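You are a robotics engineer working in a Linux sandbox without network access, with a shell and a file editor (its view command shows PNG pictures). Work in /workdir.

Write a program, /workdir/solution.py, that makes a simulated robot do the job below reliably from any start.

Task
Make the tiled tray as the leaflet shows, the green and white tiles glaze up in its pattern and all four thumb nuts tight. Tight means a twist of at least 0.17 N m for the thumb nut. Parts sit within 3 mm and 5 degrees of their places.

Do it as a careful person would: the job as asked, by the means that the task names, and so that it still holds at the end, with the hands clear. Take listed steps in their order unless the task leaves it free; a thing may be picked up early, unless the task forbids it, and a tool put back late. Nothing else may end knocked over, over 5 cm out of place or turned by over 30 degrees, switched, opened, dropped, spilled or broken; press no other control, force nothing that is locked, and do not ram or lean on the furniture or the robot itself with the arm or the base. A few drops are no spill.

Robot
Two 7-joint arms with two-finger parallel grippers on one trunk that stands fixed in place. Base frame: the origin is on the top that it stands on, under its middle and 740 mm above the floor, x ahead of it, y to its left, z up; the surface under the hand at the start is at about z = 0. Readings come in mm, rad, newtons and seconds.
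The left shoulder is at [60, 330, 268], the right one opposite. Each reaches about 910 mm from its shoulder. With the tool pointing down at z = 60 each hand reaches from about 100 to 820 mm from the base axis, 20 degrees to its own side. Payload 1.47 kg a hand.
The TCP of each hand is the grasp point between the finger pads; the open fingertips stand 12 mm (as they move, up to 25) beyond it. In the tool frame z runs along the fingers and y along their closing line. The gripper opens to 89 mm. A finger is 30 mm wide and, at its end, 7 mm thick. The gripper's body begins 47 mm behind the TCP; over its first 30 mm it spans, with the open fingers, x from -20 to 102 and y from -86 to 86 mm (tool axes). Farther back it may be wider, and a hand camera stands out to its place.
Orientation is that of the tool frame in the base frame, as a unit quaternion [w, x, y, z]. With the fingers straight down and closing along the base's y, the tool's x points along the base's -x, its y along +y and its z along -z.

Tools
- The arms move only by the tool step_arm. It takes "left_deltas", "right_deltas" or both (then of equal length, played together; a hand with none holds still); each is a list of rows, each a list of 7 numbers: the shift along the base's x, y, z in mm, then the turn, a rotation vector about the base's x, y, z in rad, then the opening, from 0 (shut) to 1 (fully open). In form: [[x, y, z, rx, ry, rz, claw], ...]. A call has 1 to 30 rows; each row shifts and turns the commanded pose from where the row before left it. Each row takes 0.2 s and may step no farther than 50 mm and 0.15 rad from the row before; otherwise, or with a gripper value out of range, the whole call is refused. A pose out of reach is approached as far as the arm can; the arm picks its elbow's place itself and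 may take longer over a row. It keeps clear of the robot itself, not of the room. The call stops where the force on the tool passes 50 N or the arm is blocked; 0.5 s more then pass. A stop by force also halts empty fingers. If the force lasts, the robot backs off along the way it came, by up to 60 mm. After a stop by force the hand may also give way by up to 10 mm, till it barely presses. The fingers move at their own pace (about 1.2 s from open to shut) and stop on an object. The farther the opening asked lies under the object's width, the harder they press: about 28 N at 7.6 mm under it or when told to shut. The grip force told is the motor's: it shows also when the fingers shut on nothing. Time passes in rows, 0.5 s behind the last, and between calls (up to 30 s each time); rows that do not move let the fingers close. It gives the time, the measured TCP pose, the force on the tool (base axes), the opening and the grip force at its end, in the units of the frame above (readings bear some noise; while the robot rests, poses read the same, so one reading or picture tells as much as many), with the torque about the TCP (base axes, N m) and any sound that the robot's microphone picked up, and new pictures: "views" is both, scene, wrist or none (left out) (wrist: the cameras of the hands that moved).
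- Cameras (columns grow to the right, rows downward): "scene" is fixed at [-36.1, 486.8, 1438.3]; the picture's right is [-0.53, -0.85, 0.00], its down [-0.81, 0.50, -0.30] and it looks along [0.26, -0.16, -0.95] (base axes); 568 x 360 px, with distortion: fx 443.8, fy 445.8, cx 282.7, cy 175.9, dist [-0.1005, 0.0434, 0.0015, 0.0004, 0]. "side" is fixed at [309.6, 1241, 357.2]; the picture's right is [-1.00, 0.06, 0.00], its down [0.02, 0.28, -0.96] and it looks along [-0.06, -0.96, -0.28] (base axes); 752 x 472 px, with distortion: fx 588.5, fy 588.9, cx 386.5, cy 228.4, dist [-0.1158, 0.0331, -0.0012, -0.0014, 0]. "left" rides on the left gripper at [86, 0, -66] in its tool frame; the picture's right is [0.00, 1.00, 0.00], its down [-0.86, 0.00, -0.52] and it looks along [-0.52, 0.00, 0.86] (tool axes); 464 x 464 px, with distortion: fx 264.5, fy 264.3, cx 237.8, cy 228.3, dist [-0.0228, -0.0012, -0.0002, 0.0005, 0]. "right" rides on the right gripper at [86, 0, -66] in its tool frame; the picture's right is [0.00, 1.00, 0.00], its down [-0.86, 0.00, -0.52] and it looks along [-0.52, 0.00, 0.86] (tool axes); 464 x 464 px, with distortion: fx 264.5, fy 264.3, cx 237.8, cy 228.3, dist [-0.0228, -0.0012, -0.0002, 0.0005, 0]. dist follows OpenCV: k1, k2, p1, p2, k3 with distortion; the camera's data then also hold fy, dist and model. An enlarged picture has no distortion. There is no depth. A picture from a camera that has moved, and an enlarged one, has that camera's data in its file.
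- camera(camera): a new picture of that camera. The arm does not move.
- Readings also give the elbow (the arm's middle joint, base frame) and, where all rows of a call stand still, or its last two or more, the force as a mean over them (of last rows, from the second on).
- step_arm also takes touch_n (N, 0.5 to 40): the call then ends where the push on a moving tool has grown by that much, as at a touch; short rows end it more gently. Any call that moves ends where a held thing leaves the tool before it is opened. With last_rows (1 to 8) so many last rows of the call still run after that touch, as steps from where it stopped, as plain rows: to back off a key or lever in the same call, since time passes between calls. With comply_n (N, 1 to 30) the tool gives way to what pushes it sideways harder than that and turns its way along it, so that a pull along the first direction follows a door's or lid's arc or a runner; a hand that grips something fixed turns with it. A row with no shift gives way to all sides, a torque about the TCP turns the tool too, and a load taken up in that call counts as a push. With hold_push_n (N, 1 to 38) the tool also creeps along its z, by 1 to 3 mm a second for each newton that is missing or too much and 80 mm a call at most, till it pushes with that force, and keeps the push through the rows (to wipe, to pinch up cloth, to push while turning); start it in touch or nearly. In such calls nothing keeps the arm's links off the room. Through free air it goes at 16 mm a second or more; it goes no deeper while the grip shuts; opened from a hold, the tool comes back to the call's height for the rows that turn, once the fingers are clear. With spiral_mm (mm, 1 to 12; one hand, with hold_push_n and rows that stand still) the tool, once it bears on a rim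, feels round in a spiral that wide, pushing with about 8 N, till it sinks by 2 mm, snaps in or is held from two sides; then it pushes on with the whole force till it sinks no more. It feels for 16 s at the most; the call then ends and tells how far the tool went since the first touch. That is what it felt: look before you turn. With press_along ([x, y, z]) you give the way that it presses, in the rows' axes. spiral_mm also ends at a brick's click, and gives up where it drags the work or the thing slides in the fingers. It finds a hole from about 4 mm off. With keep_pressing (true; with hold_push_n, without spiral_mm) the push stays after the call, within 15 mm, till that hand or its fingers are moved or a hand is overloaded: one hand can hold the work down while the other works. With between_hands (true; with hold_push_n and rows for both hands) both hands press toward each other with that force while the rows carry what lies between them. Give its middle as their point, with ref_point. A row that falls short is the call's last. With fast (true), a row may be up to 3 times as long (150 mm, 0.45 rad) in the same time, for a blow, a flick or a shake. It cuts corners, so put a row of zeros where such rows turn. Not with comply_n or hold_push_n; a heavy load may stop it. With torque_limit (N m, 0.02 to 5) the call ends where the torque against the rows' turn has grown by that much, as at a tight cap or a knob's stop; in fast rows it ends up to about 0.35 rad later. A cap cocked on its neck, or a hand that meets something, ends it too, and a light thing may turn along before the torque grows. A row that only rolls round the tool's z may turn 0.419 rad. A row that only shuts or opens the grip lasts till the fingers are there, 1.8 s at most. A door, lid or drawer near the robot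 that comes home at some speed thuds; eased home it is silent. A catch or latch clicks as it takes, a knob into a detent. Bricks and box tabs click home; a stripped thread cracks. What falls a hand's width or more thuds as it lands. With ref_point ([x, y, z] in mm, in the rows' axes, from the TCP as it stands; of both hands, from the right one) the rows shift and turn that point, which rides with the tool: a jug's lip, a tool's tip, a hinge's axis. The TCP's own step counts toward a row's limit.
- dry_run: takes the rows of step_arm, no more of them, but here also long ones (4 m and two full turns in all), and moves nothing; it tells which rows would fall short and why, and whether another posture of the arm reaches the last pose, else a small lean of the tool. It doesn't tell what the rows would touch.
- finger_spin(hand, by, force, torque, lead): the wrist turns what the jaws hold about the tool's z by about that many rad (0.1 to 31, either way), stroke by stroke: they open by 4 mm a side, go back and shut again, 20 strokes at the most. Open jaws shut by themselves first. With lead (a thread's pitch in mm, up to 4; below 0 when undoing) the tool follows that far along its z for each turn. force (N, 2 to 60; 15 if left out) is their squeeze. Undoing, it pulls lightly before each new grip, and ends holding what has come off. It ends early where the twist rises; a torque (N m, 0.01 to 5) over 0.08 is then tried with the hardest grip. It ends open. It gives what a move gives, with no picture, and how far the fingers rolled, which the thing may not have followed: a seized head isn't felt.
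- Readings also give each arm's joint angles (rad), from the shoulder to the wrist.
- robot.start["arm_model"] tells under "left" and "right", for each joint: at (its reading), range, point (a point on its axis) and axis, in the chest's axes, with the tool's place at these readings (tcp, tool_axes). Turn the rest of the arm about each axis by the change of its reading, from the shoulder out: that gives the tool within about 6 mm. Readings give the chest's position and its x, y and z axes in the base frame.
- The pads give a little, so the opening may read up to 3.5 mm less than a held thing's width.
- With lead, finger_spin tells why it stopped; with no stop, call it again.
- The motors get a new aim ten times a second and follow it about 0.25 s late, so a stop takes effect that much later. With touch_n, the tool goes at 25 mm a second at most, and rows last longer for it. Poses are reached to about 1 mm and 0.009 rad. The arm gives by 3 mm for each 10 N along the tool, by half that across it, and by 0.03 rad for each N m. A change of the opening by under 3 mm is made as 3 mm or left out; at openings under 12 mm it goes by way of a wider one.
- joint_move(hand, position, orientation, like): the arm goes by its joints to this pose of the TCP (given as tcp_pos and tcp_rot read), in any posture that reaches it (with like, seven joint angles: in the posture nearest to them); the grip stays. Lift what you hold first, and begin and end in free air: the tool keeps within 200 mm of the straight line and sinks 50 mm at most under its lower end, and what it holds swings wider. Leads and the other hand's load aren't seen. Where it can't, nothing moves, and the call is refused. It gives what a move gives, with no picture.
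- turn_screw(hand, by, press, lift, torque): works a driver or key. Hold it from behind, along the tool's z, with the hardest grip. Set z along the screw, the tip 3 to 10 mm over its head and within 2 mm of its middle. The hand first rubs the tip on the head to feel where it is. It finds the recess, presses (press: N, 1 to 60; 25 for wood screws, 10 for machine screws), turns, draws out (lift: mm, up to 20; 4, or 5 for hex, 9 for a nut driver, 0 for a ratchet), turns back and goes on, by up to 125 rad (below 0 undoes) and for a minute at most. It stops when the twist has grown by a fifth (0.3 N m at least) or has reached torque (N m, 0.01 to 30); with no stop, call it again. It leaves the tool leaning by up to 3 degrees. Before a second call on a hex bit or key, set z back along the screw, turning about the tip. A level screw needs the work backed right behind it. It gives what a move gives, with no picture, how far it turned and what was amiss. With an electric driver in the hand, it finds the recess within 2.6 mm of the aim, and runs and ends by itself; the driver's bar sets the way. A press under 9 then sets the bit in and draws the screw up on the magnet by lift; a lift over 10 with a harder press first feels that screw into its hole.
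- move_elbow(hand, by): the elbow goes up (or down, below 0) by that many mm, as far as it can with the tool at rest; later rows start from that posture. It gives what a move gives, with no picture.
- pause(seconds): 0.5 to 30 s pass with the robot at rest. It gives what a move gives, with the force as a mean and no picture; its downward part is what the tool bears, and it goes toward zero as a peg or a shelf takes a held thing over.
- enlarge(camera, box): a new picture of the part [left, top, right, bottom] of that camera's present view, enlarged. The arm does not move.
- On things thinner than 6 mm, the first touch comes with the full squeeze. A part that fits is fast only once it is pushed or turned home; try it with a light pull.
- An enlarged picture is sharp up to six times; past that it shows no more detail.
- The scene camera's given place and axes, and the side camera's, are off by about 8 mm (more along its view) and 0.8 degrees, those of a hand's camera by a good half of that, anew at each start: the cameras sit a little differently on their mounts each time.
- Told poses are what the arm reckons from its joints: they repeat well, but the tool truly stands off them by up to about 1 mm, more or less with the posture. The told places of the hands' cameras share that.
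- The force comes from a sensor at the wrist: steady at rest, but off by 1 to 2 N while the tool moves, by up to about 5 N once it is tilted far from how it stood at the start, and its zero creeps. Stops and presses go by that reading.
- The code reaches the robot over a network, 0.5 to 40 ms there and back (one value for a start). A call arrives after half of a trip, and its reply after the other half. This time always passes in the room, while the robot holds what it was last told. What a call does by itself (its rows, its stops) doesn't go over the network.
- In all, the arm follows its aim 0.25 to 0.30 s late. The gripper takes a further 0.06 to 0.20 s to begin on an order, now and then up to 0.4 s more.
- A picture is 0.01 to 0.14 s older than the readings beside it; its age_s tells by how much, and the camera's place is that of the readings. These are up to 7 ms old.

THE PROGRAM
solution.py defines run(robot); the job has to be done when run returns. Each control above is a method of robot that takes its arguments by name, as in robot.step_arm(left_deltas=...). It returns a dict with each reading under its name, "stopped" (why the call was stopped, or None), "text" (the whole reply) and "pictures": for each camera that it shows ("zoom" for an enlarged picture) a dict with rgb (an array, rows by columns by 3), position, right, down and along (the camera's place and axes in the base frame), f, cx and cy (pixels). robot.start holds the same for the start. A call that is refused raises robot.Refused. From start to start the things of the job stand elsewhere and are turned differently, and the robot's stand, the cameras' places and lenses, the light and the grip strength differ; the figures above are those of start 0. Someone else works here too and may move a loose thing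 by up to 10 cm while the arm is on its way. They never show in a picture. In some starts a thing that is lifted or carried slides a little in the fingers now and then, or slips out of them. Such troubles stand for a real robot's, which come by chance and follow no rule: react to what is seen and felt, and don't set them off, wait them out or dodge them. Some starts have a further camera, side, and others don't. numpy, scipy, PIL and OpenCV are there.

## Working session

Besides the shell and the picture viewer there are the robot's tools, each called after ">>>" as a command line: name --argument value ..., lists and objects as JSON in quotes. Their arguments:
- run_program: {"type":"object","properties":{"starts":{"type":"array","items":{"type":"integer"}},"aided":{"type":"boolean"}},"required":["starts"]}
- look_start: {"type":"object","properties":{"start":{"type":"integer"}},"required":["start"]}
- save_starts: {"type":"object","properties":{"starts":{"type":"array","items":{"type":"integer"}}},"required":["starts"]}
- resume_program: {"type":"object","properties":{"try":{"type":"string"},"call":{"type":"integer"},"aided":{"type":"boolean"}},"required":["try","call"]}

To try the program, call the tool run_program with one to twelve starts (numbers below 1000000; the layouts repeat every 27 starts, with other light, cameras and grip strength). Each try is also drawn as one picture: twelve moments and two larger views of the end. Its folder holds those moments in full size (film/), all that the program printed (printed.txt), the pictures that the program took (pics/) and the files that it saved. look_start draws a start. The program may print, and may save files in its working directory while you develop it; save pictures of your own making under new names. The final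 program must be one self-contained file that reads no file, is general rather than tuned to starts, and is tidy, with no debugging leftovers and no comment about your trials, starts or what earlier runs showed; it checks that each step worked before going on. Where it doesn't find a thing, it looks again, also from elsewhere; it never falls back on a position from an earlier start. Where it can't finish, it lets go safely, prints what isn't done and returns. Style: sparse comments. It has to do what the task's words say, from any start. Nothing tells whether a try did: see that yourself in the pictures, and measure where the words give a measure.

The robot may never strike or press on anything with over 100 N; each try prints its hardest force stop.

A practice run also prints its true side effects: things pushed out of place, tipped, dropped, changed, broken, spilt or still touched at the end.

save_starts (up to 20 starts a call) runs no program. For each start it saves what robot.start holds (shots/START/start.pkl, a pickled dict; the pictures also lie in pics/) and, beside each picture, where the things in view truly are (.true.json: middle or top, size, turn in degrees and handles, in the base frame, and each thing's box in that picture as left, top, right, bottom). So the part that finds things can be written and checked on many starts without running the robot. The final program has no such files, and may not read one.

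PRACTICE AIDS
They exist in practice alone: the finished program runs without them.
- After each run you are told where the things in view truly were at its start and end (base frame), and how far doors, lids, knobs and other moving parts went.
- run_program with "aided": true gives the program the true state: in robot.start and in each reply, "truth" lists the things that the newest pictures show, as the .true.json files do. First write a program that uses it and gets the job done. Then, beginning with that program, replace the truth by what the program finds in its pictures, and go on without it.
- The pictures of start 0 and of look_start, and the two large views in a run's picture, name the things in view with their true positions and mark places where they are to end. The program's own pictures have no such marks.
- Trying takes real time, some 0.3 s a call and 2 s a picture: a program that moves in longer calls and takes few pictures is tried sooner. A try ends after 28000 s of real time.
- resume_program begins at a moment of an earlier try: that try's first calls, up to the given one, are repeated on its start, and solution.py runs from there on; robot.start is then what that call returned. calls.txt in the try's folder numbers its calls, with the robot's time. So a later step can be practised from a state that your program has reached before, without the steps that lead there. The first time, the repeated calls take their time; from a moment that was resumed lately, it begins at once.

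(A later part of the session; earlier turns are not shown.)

```bash
cd /workdir && cat src/d_rig.py
```

```text
# ---------------------------------------------------------------- moving about and looking

HIGH, SURVEY, CLOSE = 330, 300, 170
MAST_RADIUS, BASE_RADIUS = 42, 65
HOPELESS = 7


def ramp(value, fine, risky):
    """0 on the safe side of fine, 1 at risky, and steeply more beyond."""
    return max((value - fine) / (risky - fine), 0) ** 2


class Rig:
    """Both arms with their cameras: picks safe poses and ways, and keeps the bench up to date."""

    def __init__(self, robot):
        self.robot, self.bench = robot, Bench()
        self.arms = [Arm(robot, 'left'), Arm(robot, 'right')]
        self.aim, self.failed_aims, self.failed_picks = None, [], []

    def other(self, arm):
        return self.arms[arm is self.arms[0]]

    def risk(self, arm, T, body, obstacles=()):
        """How risky it is to have the body's points at that tool pose; trouble begins at about 1."""
        points, skeleton = apply(T, body), arm.skeleton(T)
        elbow, wrist, flange = skeleton[[4, 9, 14]]
        span, radius, roll = norm(wrist - arm.shoulder), norm((flange - arm.shoulder)[:2]), abs(arm.polar(T)[3])
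        posts = np.array([[0, 0], self.other(arm).shoulder[:2], arm.shoulder[:2]])
        to_posts = cdist(points[:, :2], posts) - [MAST_RADIUS, BASE_RADIUS, BASE_RADIUS]
        to_posts[:, 1] -= np.interp(points[:, 2], [130, 220], [0, 60])
        hazard = self.bench.hazard(points).max()
        to_mast, to_other = cdist(skeleton[:15, :2], posts[:2]).min(0)
        risk = (ramp(span, 620, 636) + 0.1 * ramp(span, 450, 620) + ramp(radius, 240, 205)
                + ramp(roll, 2.4, 2.95) + 0.01 * roll ** 2
                + ramp(to_posts.min(), 32, 10) + ramp(to_mast, 135, 90) + ramp(to_other, 210, 160)
                + 1.5 * np.log1p(ramp(hazard, -28, 3) + 3 * ramp(hazard, -10, 5))
                + 0.5 * ramp(self.bench.hazard(elbow[None])[0], -20, 100) + ramp(wrist[2], 135, 85))
        if obstacles:
            hand = points[:len(hand_points(0))] + [0, 0, 3]
            risk += ramp(clearance(hand, obstacles), 5, 1.5) + ramp(hand[:, 2].min(), 3, -1)
        for failed_arm, aim in self.failed_aims:
            if failed_arm is arm:
                risk += 0.5 * np.exp(-norm(difference(aim, T) / [40, 40, 200, 0.5, 0.5, 0.5]) ** 2)
        return risk

    def effort(self, arm, T):
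        return 0.0003 * norm(T[:3, 3] - arm.T[:3, 3]) + 0.03 * abs(arm.polar(T)[3] - arm.present_polar()[3])

    def lifted(self, arm, T):
        """The pose, raised so that the fingers and their load pass over all parts."""
        skyline = max([STUD_TOP] + [p.top for p in self.bench.parts]) + (8 if arm.load else 20)
        return raised(T, max(skyline - apply(T, arm.outfit())[:, 2].min(), 0))

    def route(self, arm, target):
        """Poses on a way round the shoulder to the target, by a detour if that is safer."""
        start, end, body = arm.present_polar(), arm.polar(target), arm.outfit()

        def through(*corners, step=60, turn=0.3):
            poses = []
            for a, b in zip(corners, corners[1:]):
                d = b - a
                length, angle = norm([d[0], max(a[0], b[0]) * d[1], d[2]]), abs(d[1] + d[3]) + norm(d[4:])
                poses += [arm.from_polar(*p) for p in np.linspace(a, b, int(max(length / step, angle / turn)) + 2)[1:]]
            return poses

        def rating(*corners):
            risks = [self.risk(arm, T, body) for T in through(*corners)]
            return max(max(risks) - unavoidable, 0) + 0.03 * sum(risks) + 0.004 * len(risks), corners

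        unavoidable = max(self.risk(arm, T, body) for T in (arm.T, target))
        ways = [rating(start, end)]
        if ways[0][0] > 0.3 + 0.1 * unavoidable:
            middle = (start + end) / 2
            for radius, bearings, z, roll in itertools.product(
                    (250, 320, 390, 460, 530, 610), ([start[1]], [middle[1]], [end[1]], [start[1], end[1]]),
                    (middle[2], max(start[2], end[2], 200)), (start[3], middle[3], end[3])):
                ways.append(rating(start, *[np.r_[radius, bearing, z, roll, 0, 0] for bearing in bearings], end))
        return through(*cheapest(ways)[1], step=32 if arm.load else 46, turn=0.14)

    def rise(self, arm):
        target = self.lifted(arm, arm.T)
        if target[2, 3] > arm.T[2, 3] + 2:
            arm.line(target, 16)

    def make_way(self, arm, poses):
        """Takes the other arm away if it is near those poses of this one."""
        other = self.other(arm)
        busy = np.vstack([np.r_[arm.skeleton(T), apply(T, arm.outfit()[::9] * 0.6)] for T in poses[::-3]])

        def crowding(T):
            return (ramp(cdist(other.skeleton(T)[3:], busy).min(), 270, 190)
                    + 0.5 * ramp(cdist([other.bulge(T)], busy).min(), 190, 130))

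        if crowding(other.T) > 0.15:
            outward, roll = np.sign(other.shoulder[1]), np.clip(other.present_polar()[3], -1.3, 1.3)
            parks = [other.from_polar(radius, outward * bearing, HIGH, roll)
                     for radius in (250, 340) for bearing in np.arange(-0.6, 1.9, 0.3)]
            _, park = cheapest((2 * crowding(T) + self.risk(other, T, other.outfit()) - 0.03 * outward * other.polar(T)[1], T)
                               for T in parks)
            if crowding(park) < crowding(other.T) - 0.1:
                self.travel(other, park, first=False)

    def tidy_posture(self, arm, allowed):
        high = raised(arm.T, max(CLOSE - arm.T[2, 3], 0))
        if arm.winding() > allowed and not arm.load and self.risk(arm, high, arm.outfit()) < 0.6:
            arm.line(high)
            arm.unwind()

    def travel(self, arm, target, gap=None, first=True):
        """Goes to the target, or over it if it is low; the arm that comes first has the right of way."""
        self.rise(arm)
        self.tidy_posture(arm, 1.2)
        start, poses = arm.T, self.route(arm, self.lifted(arm, target))
        if first:
            self.make_way(arm, poses)
        self.aim = arm, target
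        try:
            arm.follow(poses, [arm.gap if gap is None else gap] * len(poses))
        except Blocked:
            reached = np.argmin([apart(T, arm.T) for T in poses])
            arm.line(poses[reached - 4] if reached >= 4 else start)
            raise
        if target[2, 3] >= CLOSE:
            self.tidy_posture(arm, 0.5)

    def viewpoint(self, point, height, arms, roll):
        """Cost, arm and pose for a picture of that point: from that height if it is safe, with about that roll."""
        options = [(2 * HOPELESS, arms[0], arms[0].T)]
        for (dislike, z), arm, slant, yaw in itertools.product(((0, height), (2.5, SURVEY)), arms,
                                                               (0.45, 0.65, 0.85), np.arange(16) * PI / 8):
            if dislike < cheapest(options)[0]:
                T = tool_pose(*point[:2], z, yaw + yaw_of(arm.T)) @ pose(x=slant * (z + 66) - 86)
                unwanted = self.effort(arm, T) if roll is None else 0.3 * (arm.polar(T)[3] - roll) ** 2
                options.append((self.risk(arm, T, outfit(FULL_GAP)) + dislike + unwanted + ramp(slant, 0.45, 0.8), arm, T))
        return cheapest(options)

    def look_at(self, point, height, arms=None, roll=None):
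        _, arm, T = self.viewpoint(point, height, arms or [arm for arm in self.arms if not arm.load], roll)
        self.travel(arm, T, None if arm.load else FULL_GAP)
        return arm.look()

    def study(self, view, wanted=None):
        sure = self.bench.refresh(view, wanted)
        self.bench.chart(view)
        return sure

    def glance(self):
        self.bench.chart(View(self.robot.camera(camera='scene')['pictures']['scene']), 20)

    def find_board(self):
        bench = self.bench
        bench.board = bench.board or Part('board', pose())
        for roll in (None, 0, 1.5, -1.5, None, 0):
            point, _ = bench.lead(['board'])
            view = self.look_at(point, SURVEY, roll=roll)
            if bench.find_tray(view, point):
                return
            bench.chart(view)
            self.glance()
        raise Mishap('the board was not found')

    def relocate_tray(self, arms=None):
        for roll in (None, 1.5, -1.5):
            near = self.bench.board.centre
            if self.bench.find_tray(self.look_at(near, SURVEY, arms, roll), near):
                return
        self.glance()
        self.find_board()

    def calibrate(self, arm):
        board = Part('board', self.bench.board.T)
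        side = np.copysign(1, arm.present_polar()[3])
        views = [self.look_at(board.centre, height, [arm], side * roll)
                 for height, roll in ((SURVEY, 1.9), (SURVEY, 0), (SURVEY, -1.9), (CLOSE, -1.2))]
        error, support = fit_mount(views, board)
        if support < 0.55:
            raise Mishap(f'the {arm.name} camera could not be calibrated')
        arm.error, arm.calibrated = error, True
        self.bench.move_tray(board.T)
        for view in views:
            self.study(view)

    def examine(self, guess):
        """Looks from three sides at what may be a fallen part, and enters it as it truly lies; False if it is none."""
        bench, height, rolls = self.bench, guess.centre[2] + 95 + guess.size[0] / 4, (-1.8, 0, 1.8)
        arm = min(self.arms, key=lambda arm: 0.3 * (arm is not self.aim[0])
                  + sum(self.viewpoint(guess.centre, height, [arm], roll)[0] for roll in rolls))
        views = [self.look_at(guess.centre, height, [arm], roll) for roll in rolls]
        bench.loose = [p for p in bench.loose if p is not guess]
        _, guess = bench.rummage(views, guess.kind, guess.centre, int(guess.size[0] / 2 + 50))
        agreement, part = recognise(views, guess, bench.parts)
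        if agreement < 0.68 or any(p.distance(part.centre) < 0 for p in bench.known(part.kind)):
            return False
        stand_in(part)
        if part.toppled is None:
            bench.settle(part)
        bench.loose.append(part)
        part.trust, part.clutter = EXAMINED, bench.clutter_round(views, part)
        return True

    def missing(self, kinds):
        return [kind for kind in kinds if len(self.bench.known(kind)) < KIT[kind]]

    def search(self, kinds, looks):
        """Looks around till all parts of those kinds are known."""
        bench, decoys = self.bench, []
        for look in range(looks):
            if not self.missing(kinds):
                return
            at_loss = bench.last_loss is not None and look % 3 == 0
            point, searched = (bench.last_loss, look // 3) if at_loss else bench.lead(self.missing(kinds))
            view = self.look_at(point, (SURVEY, CLOSE)[searched % 2], roll=(None, 1.7, -1.7, 0, None)[searched % 5])
            self.study(view)
            for kind in self.missing(kinds) if searched or bench.last_loss is not None else ():
                score, guess = bench.rummage([view], kind, point, 210, decoys)
                if score > 0.35 and not self.examine(guess):
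                    decoys.append(guess)

    def take_stock(self, kinds=KIT, looks=7):
        """Finds the missing parts of those kinds, and makes sure how each new one lies."""
        for _ in range(2):
            self.search(kinds, looks)
            if all([self.examine(part) for part in list(self.bench.loose) if part.trust == GLIMPSED]):
                return

    def survey(self):
        if not all(arm.calibrated for arm in self.arms):
            self.glance()
            for arm in self.arms:
                arm.line(raised(arm.T, HIGH - arm.T[2, 3]))
                self.bench.chart(arm.look())
            self.find_board()
        for arm in sorted(self.arms, key=lambda arm: arm is not self.aim[0]):
            if not arm.calibrated:
                self.glance()
                self.calibrate(arm)
        self.glance()
        self.search(KIT, 10)
        for part in self.bench.loose:
            part.trust = max(part.trust, SURVEYED)
```

```bash
cd /workdir && sed -n 1,400p src/e_job.py
```

```text
# ---------------------------------------------------------------- the job

THREAD, STROKE, TIGHT = 5.6, 2.05, 0.25
MOST_HEEL = 0.96  # beyond it the gripper's knuckle meets the table before the fingertips do


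class Step:
    """A part's place on the board, where along it the fingers hold it, and how far off its place it is laid down."""

    def __init__(self, half_turn, kind, place, hold=0, offset=(0, 0)):
        self.kind, self.hold = kind, hold
        self.place = pose(yaw=half_turn * PI) @ pose(*place)
        self.laid = self.place @ pose(*offset)


STEPS = [Step(half_turn, *row) for row in [
    ('long rail', (0, -86.6, BOARD_TOP, 0), -38, (0, 0.6)),
    ('white tile', (-25.6, -25.2, BOARD_TOP, -PI / 2), 20),
    ('green tile', (-50.7, 50.9, BOARD_TOP, PI), 44, (43, 0)),
    ('green tile', (-76.0, -25.3, BOARD_TOP, PI / 2), 0, (0, 13)),
    ('short rail', (111.6, 0, BOARD_TOP, PI / 2), -14, (0, 0.6)),
    ('thumb nut', (111, 86, RAIL_TOP, 0)),
    ('thumb nut', (111, -86, RAIL_TOP, 0)),
] for half_turn in (0, 1)]


def turns(kind):
    """The turns that leave a part of that kind looking the same."""
    return np.arange(12) * PI / 6 if kind == 'thumb nut' else (0, PI)


def grip_for(kind, shift=0.0, lean=0.0, heel=0.0):
    """The tool's pose in the part's frame; it leans about its y and heels about the part's length."""
    tips = max(FINGERTIPS[kind], 2 + 15 * abs(np.sin(lean)), 18 * abs(np.sin(heel)))
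    return tool_pose(shift, 0, tips, 0) @ tipped(heel, lean) @ pose(z=-tip_reach(size_of(kind)[1]))


def all_grips(kind):
    """Every grip that can carry the part, with how much less it is liked than the plain one."""
    end = max(size_of(kind)[0] / 2 - 6, 10)
    ways = itertools.product({0, -0.35 * end, 0.35 * end, -0.7 * end, 0.7 * end}, (0, -0.25, 0.25, -0.45, 0.45))
    return sorted([(0.006 * abs(shift) + 1.2 * abs(lean), grip_for(kind, shift, lean)) for shift, lean in ways],
                  key=lambda way: way[0])


def fouling(T, gap, clutter):
    return ramp(box_distance(finger_boxes(gap), apply(inv(T), clutter)).min(initial=9), 2.5, 0)


def righting(part, turn, grip):
    """What a grip on a toppled part leaves to be desired, and the grip to put it down with so that it rolls back."""
    x, y, z = part.toppled @ (part.T @ pose(yaw=turn))[:3, :3]
    shift, lean = apply(grip, [0, 0, tip_reach(part.size[1])])[0], np.arcsin(grip[2, 0])
    if part.material != BRASS:
        heel = 0 if part.is_tile else np.clip(-np.arctan2(y, z), -MOST_HEEL, MOST_HEEL)
        return 3 * abs(lean * heel), grip_for(part.kind, shift, lean, heel)
    wanted = wrap(-np.arctan2(x, z) - 1) + 1
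    final = np.clip(lean + wanted, -0.45, 1.05)
    dislike = 2 * abs(y) + 2 * max(min(abs(wanted), 1.3) - abs(final - lean), 0) + ramp(abs(lean), 0.25, 0.4)
    return dislike, grip_for(part.kind, shift, final)


class Assembly(Rig):
    def __init__(self, robot):
        super().__init__(robot)
        self.tight = set()

    def misplacement(self, step, part):
        """How far the part is off its place in mm; a degree of turn counts as 0.7 mm."""
        off = inv(self.bench.board.T @ step.place) @ part.T
        return max(norm(off[:2, 3]), np.degrees(abs(wrap(yaw_of(off), PI))) * 0.7)

    # ------------------------------------------------------------ choosing grips

    def placings(self, step):
        """The ways to put the part in: risk, arm, grip, and the part's turn on its place."""
        body = outfit(size_of(step.kind)[1] + 8)
        for arm, turn in itertools.product(self.arms, turns(step.kind)):
            grip = grip_for(step.kind, step.hold * (np.cos(turn) if 'tile' in step.kind else 1))
            T = self.bench.board.T @ step.laid @ pose(yaw=turn) @ grip
            rolls = np.linspace(0, STROKE, 4) if step.kind == 'thumb nut' else [0]
            yield max(self.risk(arm, T @ pose(yaw=roll), body) for roll in rolls), arm, grip, turn

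    def picking(self, arm, part, grip):
        """The risk of taking the part with that grip, and the best way to do it."""
        others, options = [p for p in self.bench.parts if p is not part], [(HOPELESS, None)]
        for (dislike, play), turn in itertools.product(((0, 9), (0.15, 4)), turns(part.kind)):
            dislike += 2.5 * sum(norm(spot - part.centre) < 10 for spot in self.failed_picks)
            if part.toppled is not None:
                dislike += righting(part, turn, grip)[0]
            if dislike < cheapest(options)[0]:
                T, gap = part.T @ pose(yaw=turn) @ grip, part.size[1] + 2 * play
                risk = max(self.risk(arm, T, outfit(gap), others), self.risk(arm, T @ pose(z=-70), outfit(gap)))
                risk += fouling(T, gap, part.clutter)
                options.append((risk + dislike + 0.3 * self.effort(arm, T), (arm, part, grip, turn, gap)))
        return cheapest(options)

    def any_picking(self, part):
        options = [(HOPELESS, None)]
        for (dislike, grip), arm in itertools.product(all_grips(part.kind), self.arms):
            if dislike < cheapest(options)[0]:
                risk, way = self.picking(arm, part, grip)
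                options.append((risk + dislike, way))
        return cheapest(options)

    def free_spot(self, arm, takers, keep_off):
        """The tool's pose that lays its load on bare table where one of the takers can pick it up."""
        bench, kind, size = self.bench, arm.load.kind, arm.load.size
        room, body = bench.room(keep_off), arm.outfit()
        spine = np.outer(np.linspace(-0.5, 0.5, 7), [size[0] - size[1], 0, 0])
        spots = []
        for cell in bench.cells[::3, ::3][room[::3, ::3] > size[1] / 2 + 22]:
            reach = [norm((cell - a.shoulder)[:2]) for a in (arm, takers[0][0])]
            rough = 0.0006 * norm(cell - arm.T[:3, 3]) + ramp(max(reach), 560, 720) + ramp(min(reach), 290, 200)
            for yaw in np.arange(12) * PI / 6 if rough < 2 else []:
                T = pose(*cell[:2], 0, yaw_of(arm.T) + yaw)
                margin = bench.read(room, apply(T, spine)).min() - size[1] / 2
                if margin > 22:
                    spots.append((rough + 0.4 * ramp(margin, 45, 22) + 0.02 * abs(wrap(yaw)), T))
        options = [(HOPELESS, None)]
        for rough, T in sorted(spots, key=lambda spot: spot[0])[:1500]:
            if rough + 0.15 < cheapest(options)[0]:
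                points = apply(T @ inv(arm.grasp), body)
                risk = rough + self.risk(arm, T @ inv(arm.grasp), body, bench.parts)
                risk += ramp(bench.read(room, points[points[:, 2] < 25]).min(), 15, 5)
                if risk < cheapest(options)[0]:
                    taking = min(self.picking(taker, Part(kind, T), grip)[0] for taker, grip in takers)
                    options.append((risk + taking, T @ inv(arm.grasp)))
        return cheapest(options)[1]

    # ------------------------------------------------------------ handling

    def pick(self, arm, part, grip, turn, gap):
        bench, upright = self.bench, part.toppled is None
        part.T = part.T @ pose(yaw=turn)
        self.travel(arm, part.T @ grip @ pose(z=-70), gap)
        if part not in self.study(arm.look(), part):
            bench.forget(part)
            raise Mishap(f'the {part.kind} is no longer where it was')
        if upright:
            bench.settle(part)
        target = part.T @ grip
        arm.line(raised(target, 34))
        arm.line(raised(target, 22))
        self.failed_picks.append(part.centre)
        if arm.touch(target, 0, 4, 4) > 2.5:
            part.trust = GLIMPSED
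            raise Mishap(f'the fingers found no room beside the {part.kind}')
        if abs(arm.grip(part.size[1] - 10) - part.size[1] + 0.5) > (3 if upright else 7):
            bench.forget(part)
            raise Mishap(f'the fingers missed the {part.kind}')
        self.failed_picks.pop()
        bench.loose.remove(part)
        arm.load, arm.grasp = part, inv(grip if upright else righting(part, 0, grip)[1])
        self.rise(arm)
        if not arm.holds():
            raise Mishap(f'the {part.kind} slipped out of the fingers')

    def gauge_load(self, arm):
        """Measures how the load sits in the fingers; gives the picture."""
        view, part = arm.look(), arm.load
        if not arm.holds():
            raise Mishap(f'the {part.kind} slipped out of the fingers')
        freedom = [3, 1, 2, 0.002, 0.05, 0.002] if part.material == BRASS else [8, 1, 3, 0.005, 0.1, 0.01]
        trials = [(0.45, part.T)]
        for reach in (3, 6, 12):
            if cheapest(trials)[0] > 0.12:
                part.T = trials[0][1]
                doubt = 1 - fit([view], [part], self.bench.parts, freedom, reach).support
                trials.append((doubt + 0.01 * norm(difference(trials[0][1], part.T)), part.T))
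        part.T = cheapest(trials)[1]
        arm.grasp = inv(view.tool) @ part.T
        return view

    def release(self, arm, play):
        T = arm.T @ arm.grasp
        part, arm.load = Part(arm.load.kind, pose(*T[:3, 3], yaw_of(T))), None
        arm.follow([arm.T] * 3, [part.size[1] + 2 * play] * 3)
        return part

    def set_aside(self, arm, takers=None, keep_off=()):
        upright = arm.load.toppled is None
        if upright:
            self.gauge_load(arm)
        target = self.free_spot(arm, takers or [(arm, grip_for(arm.load.kind))], keep_off)
        if target is None:
            raise Mishap(f'there is no room to put the {arm.load.kind} down')
        self.travel(arm, target)
        arm.line(raised(target, 16), 12)
        arm.touch(target, 6, 1.5)
        part = self.release(arm, 8 if upright or arm.load.is_tile else 2)
        part.trust = SURVEYED if upright else GLIMPSED
        self.bench.settle(part)
        self.bench.loose.append(part)
        arm.line(arm.T @ pose(z=-20), 5)
        self.rise(arm)

    def move_aside(self, part, takers=None, keep_off=()):
        _, way = self.any_picking(part)
        if not way:
            part.trust = GLIMPSED
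            if part.material == BRASS or tilt_of(part.T) > 0.12 or not self.loosen(part):
                self.shove(part)
            raise Mishap(f'neither hand can take the {part.kind}')
        self.pick(*way)
        self.set_aside(way[0], takers, keep_off)

    def clear_away(self, hinders, keep_off=()):
        """Moves the loose parts that hinder aside, the uppermost first."""
        for _ in STEPS:
            if parts := [part for part in self.bench.loose if hinders(part)]:
                self.move_aside(max(parts, key=lambda part: part.centre[2]), keep_off=keep_off)

    def loosen(self, part):
        """Slides a level part away from what keeps the fingers off it; False if that would not help."""
        start, others = part.T, [p for p in self.bench.parts if p is not part]
        room, options = min(clearance(part.points(10), others), 0), [(HOPELESS, start)]
        for direction in RING[::6]:
            for length in (12, 24, 36):
                part.T = start @ pose(*length * direction)
                if clearance(part.points(10), others) < room - 2 or part.distance(part.clutter - [0, 0, 5]).min(initial=9) < -2:
                    break
                options.append((self.any_picking(part)[0] + 0.01 * length, part.T))
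        part.T, goal = start, cheapest(options)[1]
        if goal is not start:
            self.drag(part, goal)
            part.T = goal
        return goal is not start

    def shove(self, part):
        """Pushes a part along with the shut fingers, off what it leans on and toward free table."""
        others, room = [p for p in self.bench.parts if p is not part], self.bench.room(())
        options = [(HOPELESS, None, None, None)]
        for arm, turn, quarter in itertools.product(self.arms, turns(part.kind), range(4)):
            behind, ahead = apply(part.T @ pose(yaw=turn), [[-part.size[0] / 2 - 22, 0, 0], [part.size[0] / 2 + 40, 0, 0]])
            T = tool_pose(*behind[:2], max(behind[2], 0) + 2 + tip_reach(0), yaw_of(part.T) + turn + quarter * PI / 2)
            motion = pose(*50 * unit((ahead - behind)[:2]))
            risk = max(self.risk(arm, at, outfit(0), others) + fouling(at, 0, part.clutter) for at in (T, motion @ T))
            options.append((risk + self.effort(arm, T) + ramp(self.bench.read(room, ahead[None])[0], 40, 0), arm, T, motion))
        _, arm, T, motion = cheapest(options)
        if arm:
            self.travel(arm, T, 0)
            arm.touch(T, 0, 4)
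            arm.shift(z=0.7)
            arm.line(motion @ arm.T, 4, touch_n=6)
            self.rise(arm)
            part.T = pose(*0.8 * motion[:2, 3]) @ part.T

    def drag(self, part, goal):
        """Slides a part to the goal by pressing the spread fingertips on it."""
        gap, press, spread, quarters = (FULL_GAP, 5, 40, range(4)) if part.kind == 'board' else (56, 1.7, 0, (1, 3))
        motion, options = goal @ inv(part.T), []
        for arm, u, v, quarter in itertools.product(self.arms, {-spread, 0, spread}, {-spread, 0, spread}, quarters):
            T = part.T @ tool_pose(u, v, part.size[2] + tip_reach(gap), quarter * PI / 2)
            rails = [p for p in self.bench.tray if p.material == WOOD]
            risk = max(self.risk(arm, T, outfit(gap), rails), self.risk(arm, motion @ T, outfit(gap)))
            options.append((risk + self.effort(arm, T) + 0.003 * np.hypot(u, v), arm, T))
        _, arm, T = cheapest(options)
        self.travel(arm, T, gap)
        self.make_way(arm, [motion @ T])
        arm.line(raised(T, 6), 16)
        if abs(arm.touch(T, 4, 0.7)) > 3:
            raise Mishap(f'the {part.kind} is not at the height that was expected')
        arm.shift(z=-press)
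        arm.line(motion @ arm.T, 3, 0.02)
        self.rise(arm)

    # ------------------------------------------------------------ the steps

    def position_tray(self):
        """Slides the board to where the hands can work on it, if it lies awkwardly."""
        bench = self.bench
        start, outline = bench.board.T, bench.board.points(20)
        steps = [step for step in STEPS if step not in bench.placed]

        def sweep(shift):
            return [Part('board', pose(*shift * share) @ start) for share in (0.25, 0.5, 0.75, 1)]

        def in_the_way(shift, parts, margin=8):
            return [p for p in parts if clearance(p.points(20), sweep(shift)) < margin]

        def awkwardness(shift):
            bench.move_tray(pose(*shift) @ start)
            risks = [cheapest(self.placings(step))[0] for step in steps]
            bench.move_tray(start)
            return max(risks) + 0.2 * sum(risks)

        options = [(awkwardness(np.zeros(2)), None)]
        for shift in sorted(np.mgrid[-180:181:30, -180:181:30].reshape(2, -1).T, key=norm)[1:]:
            trouble = 0.7 + 0.005 * norm(shift)
            if trouble < cheapest(options)[0] and not in_the_way(shift, [p for p in bench.loose if p.is_tile], 25):
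                trouble += 0.4 * len(in_the_way(shift, bench.loose)) + ramp(bench.hazard(outline + [*shift, 0]).max(), -40, -10)
                if trouble + 0.2 < cheapest(options)[0]:
                    options.append((trouble + awkwardness(shift), shift))
        shift = cheapest(options)[1]
        if shift is not None:
            self.clear_away(lambda part: in_the_way(shift, [part]), sweep(shift))
            self.drag(bench.board, pose(*shift) @ start)
            bench.move_tray(pose(*shift) @ start)
            self.inspect()

    def adopt(self, step):
        """Counts a part that has fallen into the step's place as placed; so too a tile that can only be slid there."""
        bench = self.bench
        for part in bench.lying(step.kind):
            if bench.board.distance(part.centre) < 25 and part.toppled is None:
                off = inv(bench.board.T @ step.place) @ part.T
                if part.is_tile:
                    fits = norm(off[:2, 3]) < 55 and abs(wrap(yaw_of(off), PI)) < 0.3 or self.any_picking(part)[0] > 3
                else:
                    fits = norm(off[:2, 3]) < 2
                if fits and tilt_of(off) < 0.06 and off[2, 3] < 3 + THREAD * (part.material == BRASS):
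                    bench.loose.remove(part)
                    bench.placed[step] = part
                    return True
        return False

    def clear_site(self, step):
        bench = self.bench
        site = Part(step.kind, bench.board.T @ step.laid)
        needed = np.vstack([site.points(8), apply(site.T @ grip_for(step.kind, step.hold), outfit(site.size[1] + 10))])
        self.clear_away(lambda part: clearance(needed, [part]) < 5 or bench.is_heaped(part))

    def fetch(self, step):
        """Picks up a part for the step, first passing it on if no one grip can both take and place it."""
        for _ in range(7):
            self.take_stock([step.kind], 1 if self.bench.lying(step.kind) else 10)
            parts, placings = self.bench.lying(step.kind), sorted(self.placings(step), key=lambda way: way[0])
            if not parts:
                raise Mishap(f'no {step.kind} was found')
            if placings[0][0] > HOPELESS:
                raise Mishap(f"neither hand reaches the {step.kind}'s place")
            options, upright = [(2 * HOPELESS, None, 0)], [p for p in parts if p.toppled is None]
            for arm in self.arms:
                for (risk, _, grip, turn), part in itertools.product([w for w in placings if w[1] is arm][:2], upright):
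                    pick_risk, way = self.picking(arm, part, grip)
                    options.append((risk + pick_risk, way, turn))
            risk, way, turn = cheapest(options)
            relay = placings[0][0] + 0.9
            if risk > relay:
                relay_risk, relay_part = cheapest((self.any_picking(p)[0], p) for p in parts)
                if risk > relay + relay_risk or not way:
                    self.move_aside(relay_part, [placings[0][1:3]])
                    continue
            self.pick(*way)
            return way[0], turn
        raise Mishap(f'the {step.kind} could not be taken in a way that suits its place')

    def line_up(self, arm, site):
        """Looks at load and tray together; gives the tool's pose that puts the load on the site."""
        beside = pose(*-30 * unit(site[:2, 3])) @ site @ pose(x=-16 * (arm.load.material == WOOD))
        self.travel(arm, self.bench.board.T @ beside @ inv(arm.grasp))
        if not self.bench.track(self.gauge_load(arm)):
            self.relocate_tray([arm])
            self.travel(arm, self.bench.board.T @ beside @ inv(arm.grasp))
            self.bench.track(self.gauge_load(arm), least=0.5)
        target = self.bench.board.T @ site @ inv(arm.grasp)
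        fingers = apply(raised(target, 3), outfit(arm.load.size[1] + 4))
        if tilt_of(target) > 0.2 or clearance(fingers, self.bench.tray) < 0:
            raise Mishap(f'the {arm.load.kind} has slid too far in the fingers')
        return target

    def seat(self, arm, step, target):
        """Lowers a rail or tile, feeling for the way in; True if it went all the way down."""
        for radius in (0, 0.8) if arm.load.is_tile else (0, 0.8, 1.4, 2.0, 1.4):
            if radius:
                arm.circle(radius)
            if arm.touch(target, 3, 1.2) < 3.5:
                self.gauge_load(arm)
                if arm.load.top < step.place[2, 3] + arm.load.size[2] + 4:
                    if not arm.load.is_tile:
                        arm.shift(*1.6 * unit(arm.load.centre - self.bench.board.centre)[:2])
                    return True
        return False

    def start_thread(self, arm, target):
        """Sets the nut on the stud and gives it a first turn; True if it then withstands a light pull."""
        weight = arm.reading('contact_force')[2]
        if arm.touch(target, -2, 0.5, 2) > STUD_TOP - RAIL_TOP + 3:
            return False
        arm.shift(z=-0.7)
        nut = arm.T @ arm.grasp
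        arm.follow([nut @ pose(z=-a / (2 * PI), yaw=-a) @ inv(arm.grasp) for a in np.linspace(0, STROKE, 15)[1:]])
        for pull, back in ((2.2, 1.5), (1.8, 3.3)):
            arm.shift(z=pull)
            if weight - arm.reading('contact_force')[2] > 1.3:
                arm.shift(z=-back)
                return True
        return False

    def put_in(self, step):
        bench = self.bench
        arm, turn = self.fetch(step)
        site = step.laid @ pose(yaw=turn)
        for offset in ((0, 0), (0, 0), (0, 1), (0.9, -0.5), (-0.9, -0.5)):
            target = self.line_up(arm, site @ pose(*offset))
            arm.line(self.lifted(arm, target), 10)
            arm.hover(target, STUD_TOP + 4 - step.place[2, 3])
```

```bash
cd /workdir && sed -n '401,$p' src/e_job.py; cat dev/build.sh; cat dev/wrap.py
```

```text
            if self.start_thread(arm, target) if step.kind == 'thumb nut' else self.seat(arm, step, target):
                part = bench.placed[step] = self.release(arm, 3 if 'tile' in step.kind else 4)
                part.T[2, 3] = BOARD_TOP
                if not part.is_tile:
                    part.T = raised(bench.board.T @ step.place, THREAD * (part.material == BRASS))
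                return arm, bench.board.T @ site
        raise Mishap(f'the {step.kind} does not go into its place')

    def tighten(self, step, arm=None, site=None):
        """Runs the nut down with quick strokes, and tightens it with ones that feel the torque."""
        nut, grip = self.bench.placed[step], grip_for(step.kind)
        shut, free = 16, 29
        if arm:
            start = site @ grip
            arm.roll_to(raised(start, 3))
        else:
            _, arm, _, turn = cheapest(self.placings(step))
            start = self.bench.board.T @ step.place @ pose(yaw=turn) @ grip
            self.travel(arm, start, free + 6)
            arm.line(raised(start, 5), 5)
        arm.line(start)
        arm.grip(shut)
        arc = [pose(z=a / (2 * PI), yaw=a) for a in np.linspace(0, STROKE, 6)]
        stroke, gaps = arc[1:] + arc[::-1] + arc[:1], [shut] * 5 + [free] * 6 + [shut]
        for _ in range(int((nut.T[2, 3] - RAIL_TOP - 1.3) * PI / STROKE)):
            if abs(arm.reading('opening') - 2 * NUT_RADIUS) > 3:
                raise Mishap('the fingers lost the thumb nut')
            nut.T = raised(nut.T, -STROKE / PI)
            if not arm.follow([arm.T @ T for T in stroke * 2], gaps * 2, torque_limit=0.12):
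                break
        for _ in range(24):
            if abs(wrap(yaw_of(arm.T) - yaw_of(start))) > 0.1:
                arm.grip(max(free, arm.gap))
                arm.roll_to(start)
            if arm.spin(STROKE, TIGHT):
                nut.T = self.bench.board.T @ step.place
                self.tight.add(step)
                return
        raise Mishap('the thumb nut does not get tight')

    def inspect(self):
        """Measures where the tiles lie in the tray, and checks that nothing is missing from it."""
        bench, views = self.bench, []
        doubtful = list(bench.placed.values())
        for roll in (None, 1.6, -1.6):
            views.append(self.look_at(bench.board.centre, CLOSE, roll=roll))
            if not bench.track(views[-1]):
                self.relocate_tray()
                continue
            doubtful = [part for part in doubtful if not bench.confirm(views[-1], part)]
            self.study(views[-1])
            if not doubtful:
                return
        for part in doubtful:
            buried = clearance(part.points(10) + [0, 0, 9], bench.loose) < 5
            if not buried and (part.is_tile or max(colour_match(view, part, bench.parts)[0] for view in views) < 0.5):
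                bench.forget(part)
                raise Mishap(f'a {part.kind} is not in its place')

    def slide_home(self, step):
        tile, home = self.bench.placed[step], self.bench.board.T @ step.place
        goal = home @ pose(yaw=PI * (home[:2, 0] @ tile.T[:2, 0] < 0))
        self.drag(tile, goal @ inv(pose(*tile.T[:2, 3], BOARD_TOP, yaw_of(tile.T))) @ tile.T)
        tile.T = goal

    def true_up(self):
        for allowed in (1.4, 1.6, 1.8, 2.0, 2.2, 2.4):
            self.inspect()
            errors = [(-self.misplacement(step, tile), step)
                      for step, tile in self.bench.placed.items() if 'tile' in step.kind]
            error, step = cheapest(errors + [(0, None)])
            if -error < allowed:
                return
            self.slide_home(step)
        raise Mishap(f'a {step.kind} does not slide to its place')

    def build(self, steps):
        for step in steps:
            hand = ()
            if step not in self.bench.placed:
                self.tight.discard(step)
                if not self.adopt(step):
                    self.clear_site(step)
                    if not any('tile' in done.kind for done in self.bench.placed):
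                        self.position_tray()
                        self.clear_site(step)
                    hand = self.put_in(step)
                if 'tile' in step.kind and self.misplacement(step, self.bench.placed[step]) > 5:
                    self.slide_home(step)
            if step.kind == 'thumb nut' and step not in self.tight:
                self.tighten(step, *hand)
        self.true_up()

    # ------------------------------------------------------------ mishaps

    def free_hands(self):
        for arm in self.arms:
            if arm.load and not arm.holds():
                arm.load.T = arm.T @ arm.grasp
                self.bench.forget(arm.load)
                arm.load = None
            if not arm.load and arm.reading('grasp_force') > 4:
                arm.grip(min(arm.reading('opening') + 8, FULL_GAP))
            self.rise(arm)
        for arm in self.arms:
            if arm.load:
                self.set_aside(arm)

    def insist(self, action, *arguments, attempts=12):
        self.failed_aims, self.failed_picks = [], []
        for attempt in range(attempts):
            try:
                if attempt:
                    self.free_hands()
                    if all(arm.calibrated for arm in self.arms):
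                        if not self.bench.track(self.look_at(self.bench.board.centre, CLOSE)):
                            self.relocate_tray()
                        self.take_stock()
                        self.inspect()
                return action(*arguments)
            except (Mishap, self.robot.Refused):
                if attempt == attempts - 1:
                    raise
                self.failed_aims += [self.aim] if self.aim else []

    def withdraw(self):
        try:
            self.free_hands()
        finally:
            for arm in self.arms:
                if arm.load:
                    arm.line(raised(arm.T, -arm.T[2, 3]), 3, touch_n=3)
                    self.release(arm, 6)
                arm.line(raised(arm.T, max(CLOSE - arm.T[2, 3], 0)))


def run(robot):
    job = Assembly(robot)
    try:
        job.insist(job.survey, attempts=4)
        for count in range(1, len(STEPS) + 1):
            job.insist(job.build, STEPS[:count])
    except (Mishap, robot.Refused) as trouble:
        left = [step.kind for step in STEPS if step not in (job.tight if step.kind == 'thumb nut' else job.bench.placed)]
        print(f'The tray is not finished: {trouble}. Still to be fitted: {", ".join(left) or "nothing"}.')
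    try:
        job.withdraw()
    except (Mishap, robot.Refused) as trouble:
        print(f'The hands may not be clear: {trouble}.')
#!/bin/bash
cd /workdir; cat src/[a-z]_*.py > dev/sol.py; python3 -m py_compile dev/sol.py || exit 1
if [ "$1" = final ]; then cp dev/sol.py solution.py; else cat dev/sol.py dev/wrap.py "$@" > solution.py; fi; python3 -m py_compile solution.py


import pickle, traceback, sys, os, zlib, base64
np.set_printoptions(precision=1, suppress=True, linewidth=220)
DEV = dict(skip_tighten=False, steps=None, out='out.txt')
class Spy:
    def __init__(s, robot):
        s.r, s.start, s.Refused, s.rec, s.clock, s.truth, s.snaps = robot, robot.start, robot.Refused, [], 0, None, {}
        s.states = {}
        if DEV.get('state'): s.start = {**s.start, **DEV['state']['start']}
    def __getattr__(s, name):
        def call(**k):
            try: r = getattr(s.r, name)(**k)
            except s.Refused as e:
                s.rec.append((name, k, str(e))); P('REFUSED', name, str(e)[:300]); raise
            s.rec.append((name, k, r)); s.clock = r.get('clock', s.clock)
            if name == 'camera': s.truth = r.get('truth')
            st = r.get('stopped')
            if st and 'as much as was asked' not in st: P('STOP', name, st[:160])
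            for key in r:
                if ' hand ' in key or (key == 'sound' and r[key]): P('KEY', key, r[key])
            return r
        return call
DEPTH = [0]
def P(*a): print('%4d %4.0f' % (len(SPY.rec), SPY.clock), ' ' * DEPTH[0], *a, file=OUT, flush=True)
def fT(T):
    e = np.degrees([yaw_of(T), tilt_of(T)])
    return '(%.1f,%.1f,%.1f|%.1f%s)' % (*T[:3, 3], e[0], ' t%.1f' % e[1] if e[1] > .3 else '')
def F(a):
    if isinstance(a, Arm): return a.name[0].upper()
    if isinstance(a, Part): return ''.join(w[0] for w in a.kind.split()) + fT(a.T)
    if isinstance(a, Step): return 'S%d' % STEPS.index(a)
    if isinstance(a, View): return 'view'
    if isinstance(a, np.ndarray) and a.shape == (4, 4): return fT(a)
    if isinstance(a, (list, tuple)): return '[' + ' '.join(F(x) for x in (a if len(a) < 5 else a[-1:])) + ']'
    if isinstance(a, float): return '%.2f' % a
    return str(a)[:40]
def trace(cls, name, before=True, after=False, extra=None):
    f = getattr(cls, name)
    def g(self, *a, **k):
        if before: P(name, *map(F, a), *[F(v) for v in k.values()])
        DEPTH[0] += 1; del FITS[:]
        try: r = f(self, *a, **k)
        except Mishap as e:
            if not getattr(e, 'told', 0): P('MISHAP', e); e.told = 1; MISHAPS.append('%d:%s' % (len(SPY.rec), e))
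            raise
        finally: DEPTH[0] -= 1
        if after: P(name, *([] if before else map(F, a[:2])), '->', F(r), extra(self, *a) if extra else '')
        return r
    setattr(cls, name, g)
FITS, MISHAPS = [], []
_fit = fit
def fit(*a):
    r = _fit(*a); FITS.append('%.2f/%.2f/%.2f' % r[:3]); return r
_fm = fit_mount
def fit_mount(*a):
    E, s = _fm(*a); P('mount', difference(np.eye(4), E) * [1, 1, 1, 1000, 1000, 1000], '%.2f' % s, F(a[1]), err(a[1])); return E, s
def err(p):
    T = [t for t in SPY.truth or [] if t['name'].endswith(p.kind)]
    if not T: return ''
    t = min(T, key=lambda t: norm(t['centre'] - p.centre)); d = p.centre - t['centre']
    return 'err%s%s%s' % (d[:2] if p.kind == 'board' else d, '' if 'nut' in p.kind else '%.1f' % wrap(np.degrees(yaw_of(p.T)) - t['yaw'], 180), ' TILT%d' % t['tilt'] if t['tilt'] else '')
_look = Arm.look
def look(arm):
    v = _look(arm); b = JOB.bench
    SPY.snaps[len(SPY.rec)] = dict(name=arm.name, error=arm.error, mount=arm.mount, opening=float(arm.reading('opening')), table=arm.table,
        load=arm.load and (arm.load.kind, arm.load.T), tray=[(p.kind, p.T) for p in b.tray], loose=[(p.kind, p.T) for p in b.loose])
    return v
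Arm.look = look
_init = Assembly.__init__
def init(self, robot):
    global JOB
    _init(self, robot); JOB = self
    if DEV.get('state'): restore(self, DEV['state'])
def state(j):
    b = j.bench; pp = lambda p: (p.kind, p.T)
    return zlib.compress(pickle.dumps(dict(arms=[dict(error=a.error, mount=a.mount, table=a.table, gap=a.gap, calibrated=True) for a in j.arms],
        bench=dict(empty=b.empty, depth=b.depth.astype(np.float32), seen=b.seen, top=b.top, unsearched=b.unsearched), board=pp(b.board),
        start={'arm_model': SPY.start['arm_model'], 'pictures': {h: {k: v for k, v in SPY.start['pictures'][h].items() if k != 'rgb'} for h in ('left', 'right')}},
        placed={STEPS.index(s): pp(p) for s, p in b.placed.items()}, loose=[pp(p) for p in b.loose], tight=[STEPS.index(s) for s in j.tight])))
def restore(j, s):
    b = j.bench; vars(b).update(s['bench']); b.board = Part(*s['board']); b.loose = [Part(*p) for p in s['loose']]
    b.placed = {STEPS[i]: Part(*p) for i, p in s['placed'].items()}; j.tight = {STEPS[i] for i in s['tight']}
    for a, d in zip(j.arms, s['arms']): vars(a).update(d)
    j.survey = lambda: None
    for p in b.loose: p.trust = SURVEYED
_build = Assembly.build
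def build(j, steps):
    if DEV.get('state') and len(steps) <= len(DEV['state']['placed']): return
    if len(MISHAPS) > DEV.get('cap', 99): raise RuntimeError('cap')
    SPY.states[len(SPY.rec)] = state(j); P('BUILD', len(steps) - 1); return _build(j, steps)
Assembly.build = build
Assembly.__init__ = init
_refresh = Bench.refresh
def refresh(b, view, *a):
    old = list(b.loose); r = _refresh(b, view, *a)
    for p in old:
        if p not in b.loose: P('- gone', F(p), err(p))
    for p in b.loose:
        if p not in old: P('+ new', F(p), err(p))
    return r
Bench.refresh = refresh
_route = Rig.route
def route(j, arm, T):
    r = _route(j, arm, T); b = arm.outfit(); k = [j.risk(arm, t, b) for t in r[::-2]]; p = arm.polar(T)
    P('go', F(arm), fT(T), 'r%.0f roll%.1f rows%d risk %.2f max %.2f q35 %s elb %.0f' % (p[0], p[3], len(r), k[0], max(k), arm.reading('joint angles')[[2, 4]], norm(arm.reading('elbow') - arm.joints(arm.T)[1]))); return r
Rig.route = route
def hand(a, *_): return 'F%s %s open%.1f' % (a.reading('contact_force'), 'dev%s' % (difference(_[0], a.T)[[0, 1, 5]] * [1, 1, 1000]) if _ and np.ndim(_[0]) else '', a.reading('opening'))
for n in 'pick set_aside move_aside drag put_in tighten inspect relocate_tray calibrate find_board free_hands'.split(): trace(Assembly, n)
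trace(Arm, 'touch', False, True, hand); trace(Arm, 'spin', False, True, hand)
trace(Arm, 'unwind', False, True, lambda a: '%s %s' % (a.reading('joint angles'), fT(a.T))); trace(Arm, 'circle')
trace(Assembly, 'gauge_load', False, True, lambda j, a: '%s grasp%s %s' % (FITS, fT(DOWN @ a.grasp), err(a.load)))
trace(Assembly, 'start_thread', False, True, lambda j, a, *_: hand(a))
trace(Bench, 'track', False, True, lambda b, *_: '%s %s %s' % (FITS, F(b.board), err(b.board)))
trace(Bench, 'confirm', False, True, lambda b, v, p: '%s rel%s %s' % (FITS, fT(inv(b.board.T) @ p.T), err(p)))
trace(Bench, 'forget'); trace(Assembly, "loosen"); trace(Assembly, "shove"); trace(Assembly, 'examine', True, True, lambda j, g: 'clutter %d' % len(j.bench.loose[-1].clutter) if j.bench.loose else '')
trace(Bench, 'rummage', False, True)
_adopt = Assembly.adopt
def adopt(j, s):
    r = _adopt(j, s)
    if r: P('ADOPT', F(s), F(j.bench.placed[s]))
    return r
Assembly.adopt = adopt
_rec = recognise
def recognise(*a):
    s, p = _rec(*a); P('RECOG %.2f' % s, F(p), p.toppled, err(p)); return s, p
_tighten = Assembly.tighten
def tighten(j, step, *a):
    if DEV['skip_tighten'] and STEPS.index(step) not in DEV.get('but', ()): j.tight.add(step)
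    else: return _tighten(j, step, *a)
Assembly.tighten = tighten
_run = run
def run(robot):
    global SPY, OUT
    SPY, OUT, t = Spy(robot), open(DEV['out'], 'w'), time.time()
    if DEV['steps']: del STEPS[DEV['steps']:]
    try: _run(SPY)
    except Exception:
        P(traceback.format_exc()); print(traceback.format_exc()[-250:])
    finally:
        if DEV['out'] == 'out.txt': pickle.dump((SPY.start, SPY.rec, SPY.snaps), open('rec.pkl', 'wb')); pickle.dump(SPY.states, open('states.pkl', 'wb'))
        print('sim %.0f real %.0f cpu %.0f placed %d tight %d' % (SPY.clock, time.time() - t, time.process_time(), len(JOB.bench.placed), len(JOB.tight)), ' | '.join(m.replace('the ', '') for m in MISHAPS)[:300])
```

```bash
cd /workdir && cat dev/t18.py; ls runs | sed 's/_start.*//' | sort | uniq -c; cat dev/ed.py; cat dev/lg; cat dev/quick.py; cat dev/inject.py; nproc; df -h . | tail -1
```

```text
import pickle,numpy as np,glob,sys,os
for d in sorted(sum([glob.glob(f'/workdir/runs/{a}*') for a in sys.argv[1:]],[])):
    if not os.path.exists(d+'/rec.pkl'): continue
    s,rec,_=pickle.load(open(d+'/rec.pkl','rb')); L=[l.split() for l in open(d+'/out.txt')]; last=None
    for i,(n,k,r) in enumerate(rec):
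        if n=='camera' and r.get('truth'):
            for t in r['truth']:
                if t['name']=='tray board':
                    p=np.r_[t['centre'][:2],t['yaw']]
                    if last is not None:
                        dd=p-last[1]; dd[2]=(dd[2]+90)%180-90
                        acts=[' '.join(l[2:4])[:12] for l in L if l[0].isdigit() and last[0]<=int(l[0])<i+1 and l[2] in('drag','pick','INJECT','shove','put_in','tighten')]
                        if np.linalg.norm(dd)>7 and not any(a.startswith('drag b') for a in acts):
                            step=[l[3] for l in L if l[0].isdigit() and int(l[0])<i+1 and l[2]=='BUILD'][-1:]
                            print(d[-11:],last[0],i+1,dd,step,acts)
                    last=i+1,p
      1 002
      1 004
      1 005
      1 006
      1 007
      1 008
      2 009
      2 010
      6 011
      2 012
      3 013
      1 014
      8 015
      8 016
      8 017
      1 018
      1 019
      1 020
      8 021
      3 f
import re
class Ed:
    def __init__(s,f): s.f=f if '/' in f else __import__('glob').glob(f'/workdir/src/{f}_*.py')[0]; s.t=open(s.f).read()
    def r(s,a,b):
        assert s.t.count(a)==1,(s.f,s.t.count(a),a); s.t=s.t.replace(a,b); return s
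    def d(s,name,new=''):
        """replace a def or class by name"""
        m=list(re.finditer(r'^( *)(?:@.*\n *)?(?:def|class) %s\b.*\n(?:(?:\1 +.*)?\n)*?(?=\n*(?:\Z| {0,4}\S))'%name,s.t,re.M))
        assert len(m)==1,(name,len(m)); a=m[0].start(); ind=len(m[0].group(1)); L=s.t[a:].split('\n'); i=2 if L[0].strip().startswith('@') else 1
        while i<len(L) and (not L[i].strip() or len(L[i])-len(L[i].lstrip())>ind): i+=1
        j=i
        while not L[j-1].strip(): j-=1
        s.t=s.t[:a]+(new.strip('\n')+'\n'+'\n'.join(L[j:]) if new else '\n'.join(L[i:])); return s
    def w(s): open(s.f,'w').write(s.t if s.t.endswith('\n') else s.t+'\n')
#!/bin/bash
# lg RUN from to [extra grep -v]
awk -v a=$2 -v b=$3 '$1>=a && $1<=b' /workdir/runs/${1/_/_start}/out.txt | grep -v "confirm.*True\|inspect\|BUILD${4:+\|$4}" | sed 's/  */ /g; s/ view//g; s/^ *\([0-9]*\) [0-9]* /\1 /; s/out of reach, approached as far as the arm can//; s/; the commanded pose.*//' | cut -c1-${W:-170}
DEV.update(skip_tighten=True, but=(10,), cap=6)
DEV.update(skip_tighten=True, cap=45, seed=1)
INJ = dict(rng=None, rows=None, done=set())
_pick2 = Assembly.pick
def pick2(j, arm, part, *a):
    INJ['rng'] = rng = INJ['rng'] or np.random.default_rng(int(abs(SPY.r.start['left_joint angles'][0]) * 1e3) + DEV.get('seed', 0))
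    INJ['rows'] = None
    if len(j.bench.placed) not in INJ['done']:
        INJ['done'].add(len(j.bench.placed)); INJ['rows'] = int(3 + rng.exponential(9))
    return _pick2(j, arm, part, *a)
Assembly.pick = pick2
_follow = Arm.follow
def follow(arm, poses, gaps=None, **o):
    n = INJ['rows']
    if arm.load and n is not None:
        if n < len(poses) or o:
            INJ['rows'] = None; rng = INJ['rng']
            if n and not o: _follow(arm, poses[:n], gaps and gaps[:n])
            if not arm.load.is_tile and rng.random() < .6 and clearance(arm.T[None, :3, 3] * [1, 1, 0], JOB.bench.tray) > 30:
                rot = [0, rng.uniform(.3, .7), 0] if arm.load.material == BRASS else [rng.choice([-.6, .6]), 0, 0]
                T = raised(arm.T, 5); _follow(arm, [T @ twist([0, 0, 0, *np.array(rot) * k / 6]) for k in range(1, 7)])
            g = arm.gap; _follow(arm, [arm.T], [arm.load.size[1] + 22]); _follow(arm, [raised(arm.T, 12), raised(arm.T, 25)]); _follow(arm, [arm.T], [g])
            P('INJECT', arm.load.kind, fT(arm.T)); raise Mishap('X')
        INJ['rows'] -= len(poses)
    return _follow(arm, poses, gaps, **o)
Arm.follow = follow
2
/dev/vda        252G  7.5G   74G  10% /
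```

```bash
cd /workdir && sed -i "s|L=\[l.split() for l in open(d+'/out.txt')\]|L=[l for l in map(str.split,open(d+'/out.txt')) if len(l)>3]|" dev/t18.py && python3 dev/t18.py 011 013 015 016 017 021
```

```text
016_start19 96 104 [ 8. -5. -4.] ['1'] ['pick L']
016_start22 80 88 [ 7. 27.  0.] ['0'] ['pick L']
/016_start6 90 98 [26. 37. 19.] ['1'] ['pick L']
017_start19 160 173 [65. 81.  6.] ['1'] []
017_start19 681 689 [15. -8. -6.] ['6'] ['pick R']
017_start22 670 690 [-100.   58.    1.] ['8'] []
/017_start7 141 164 [-7.  8. -4.] ['1'] []
021_start19 181 187 [-88. -38. -32.] ['1'] ['INJECT long']
021_start22 71 81 [17. 60. -1.] ['0'] ['INJECT long']
021_start22 173 184 [24. 11. -9.] ['1'] ['INJECT long']
/021_start3 246 259 [ 15. -45.  12.] ['2'] ['pick R']
```

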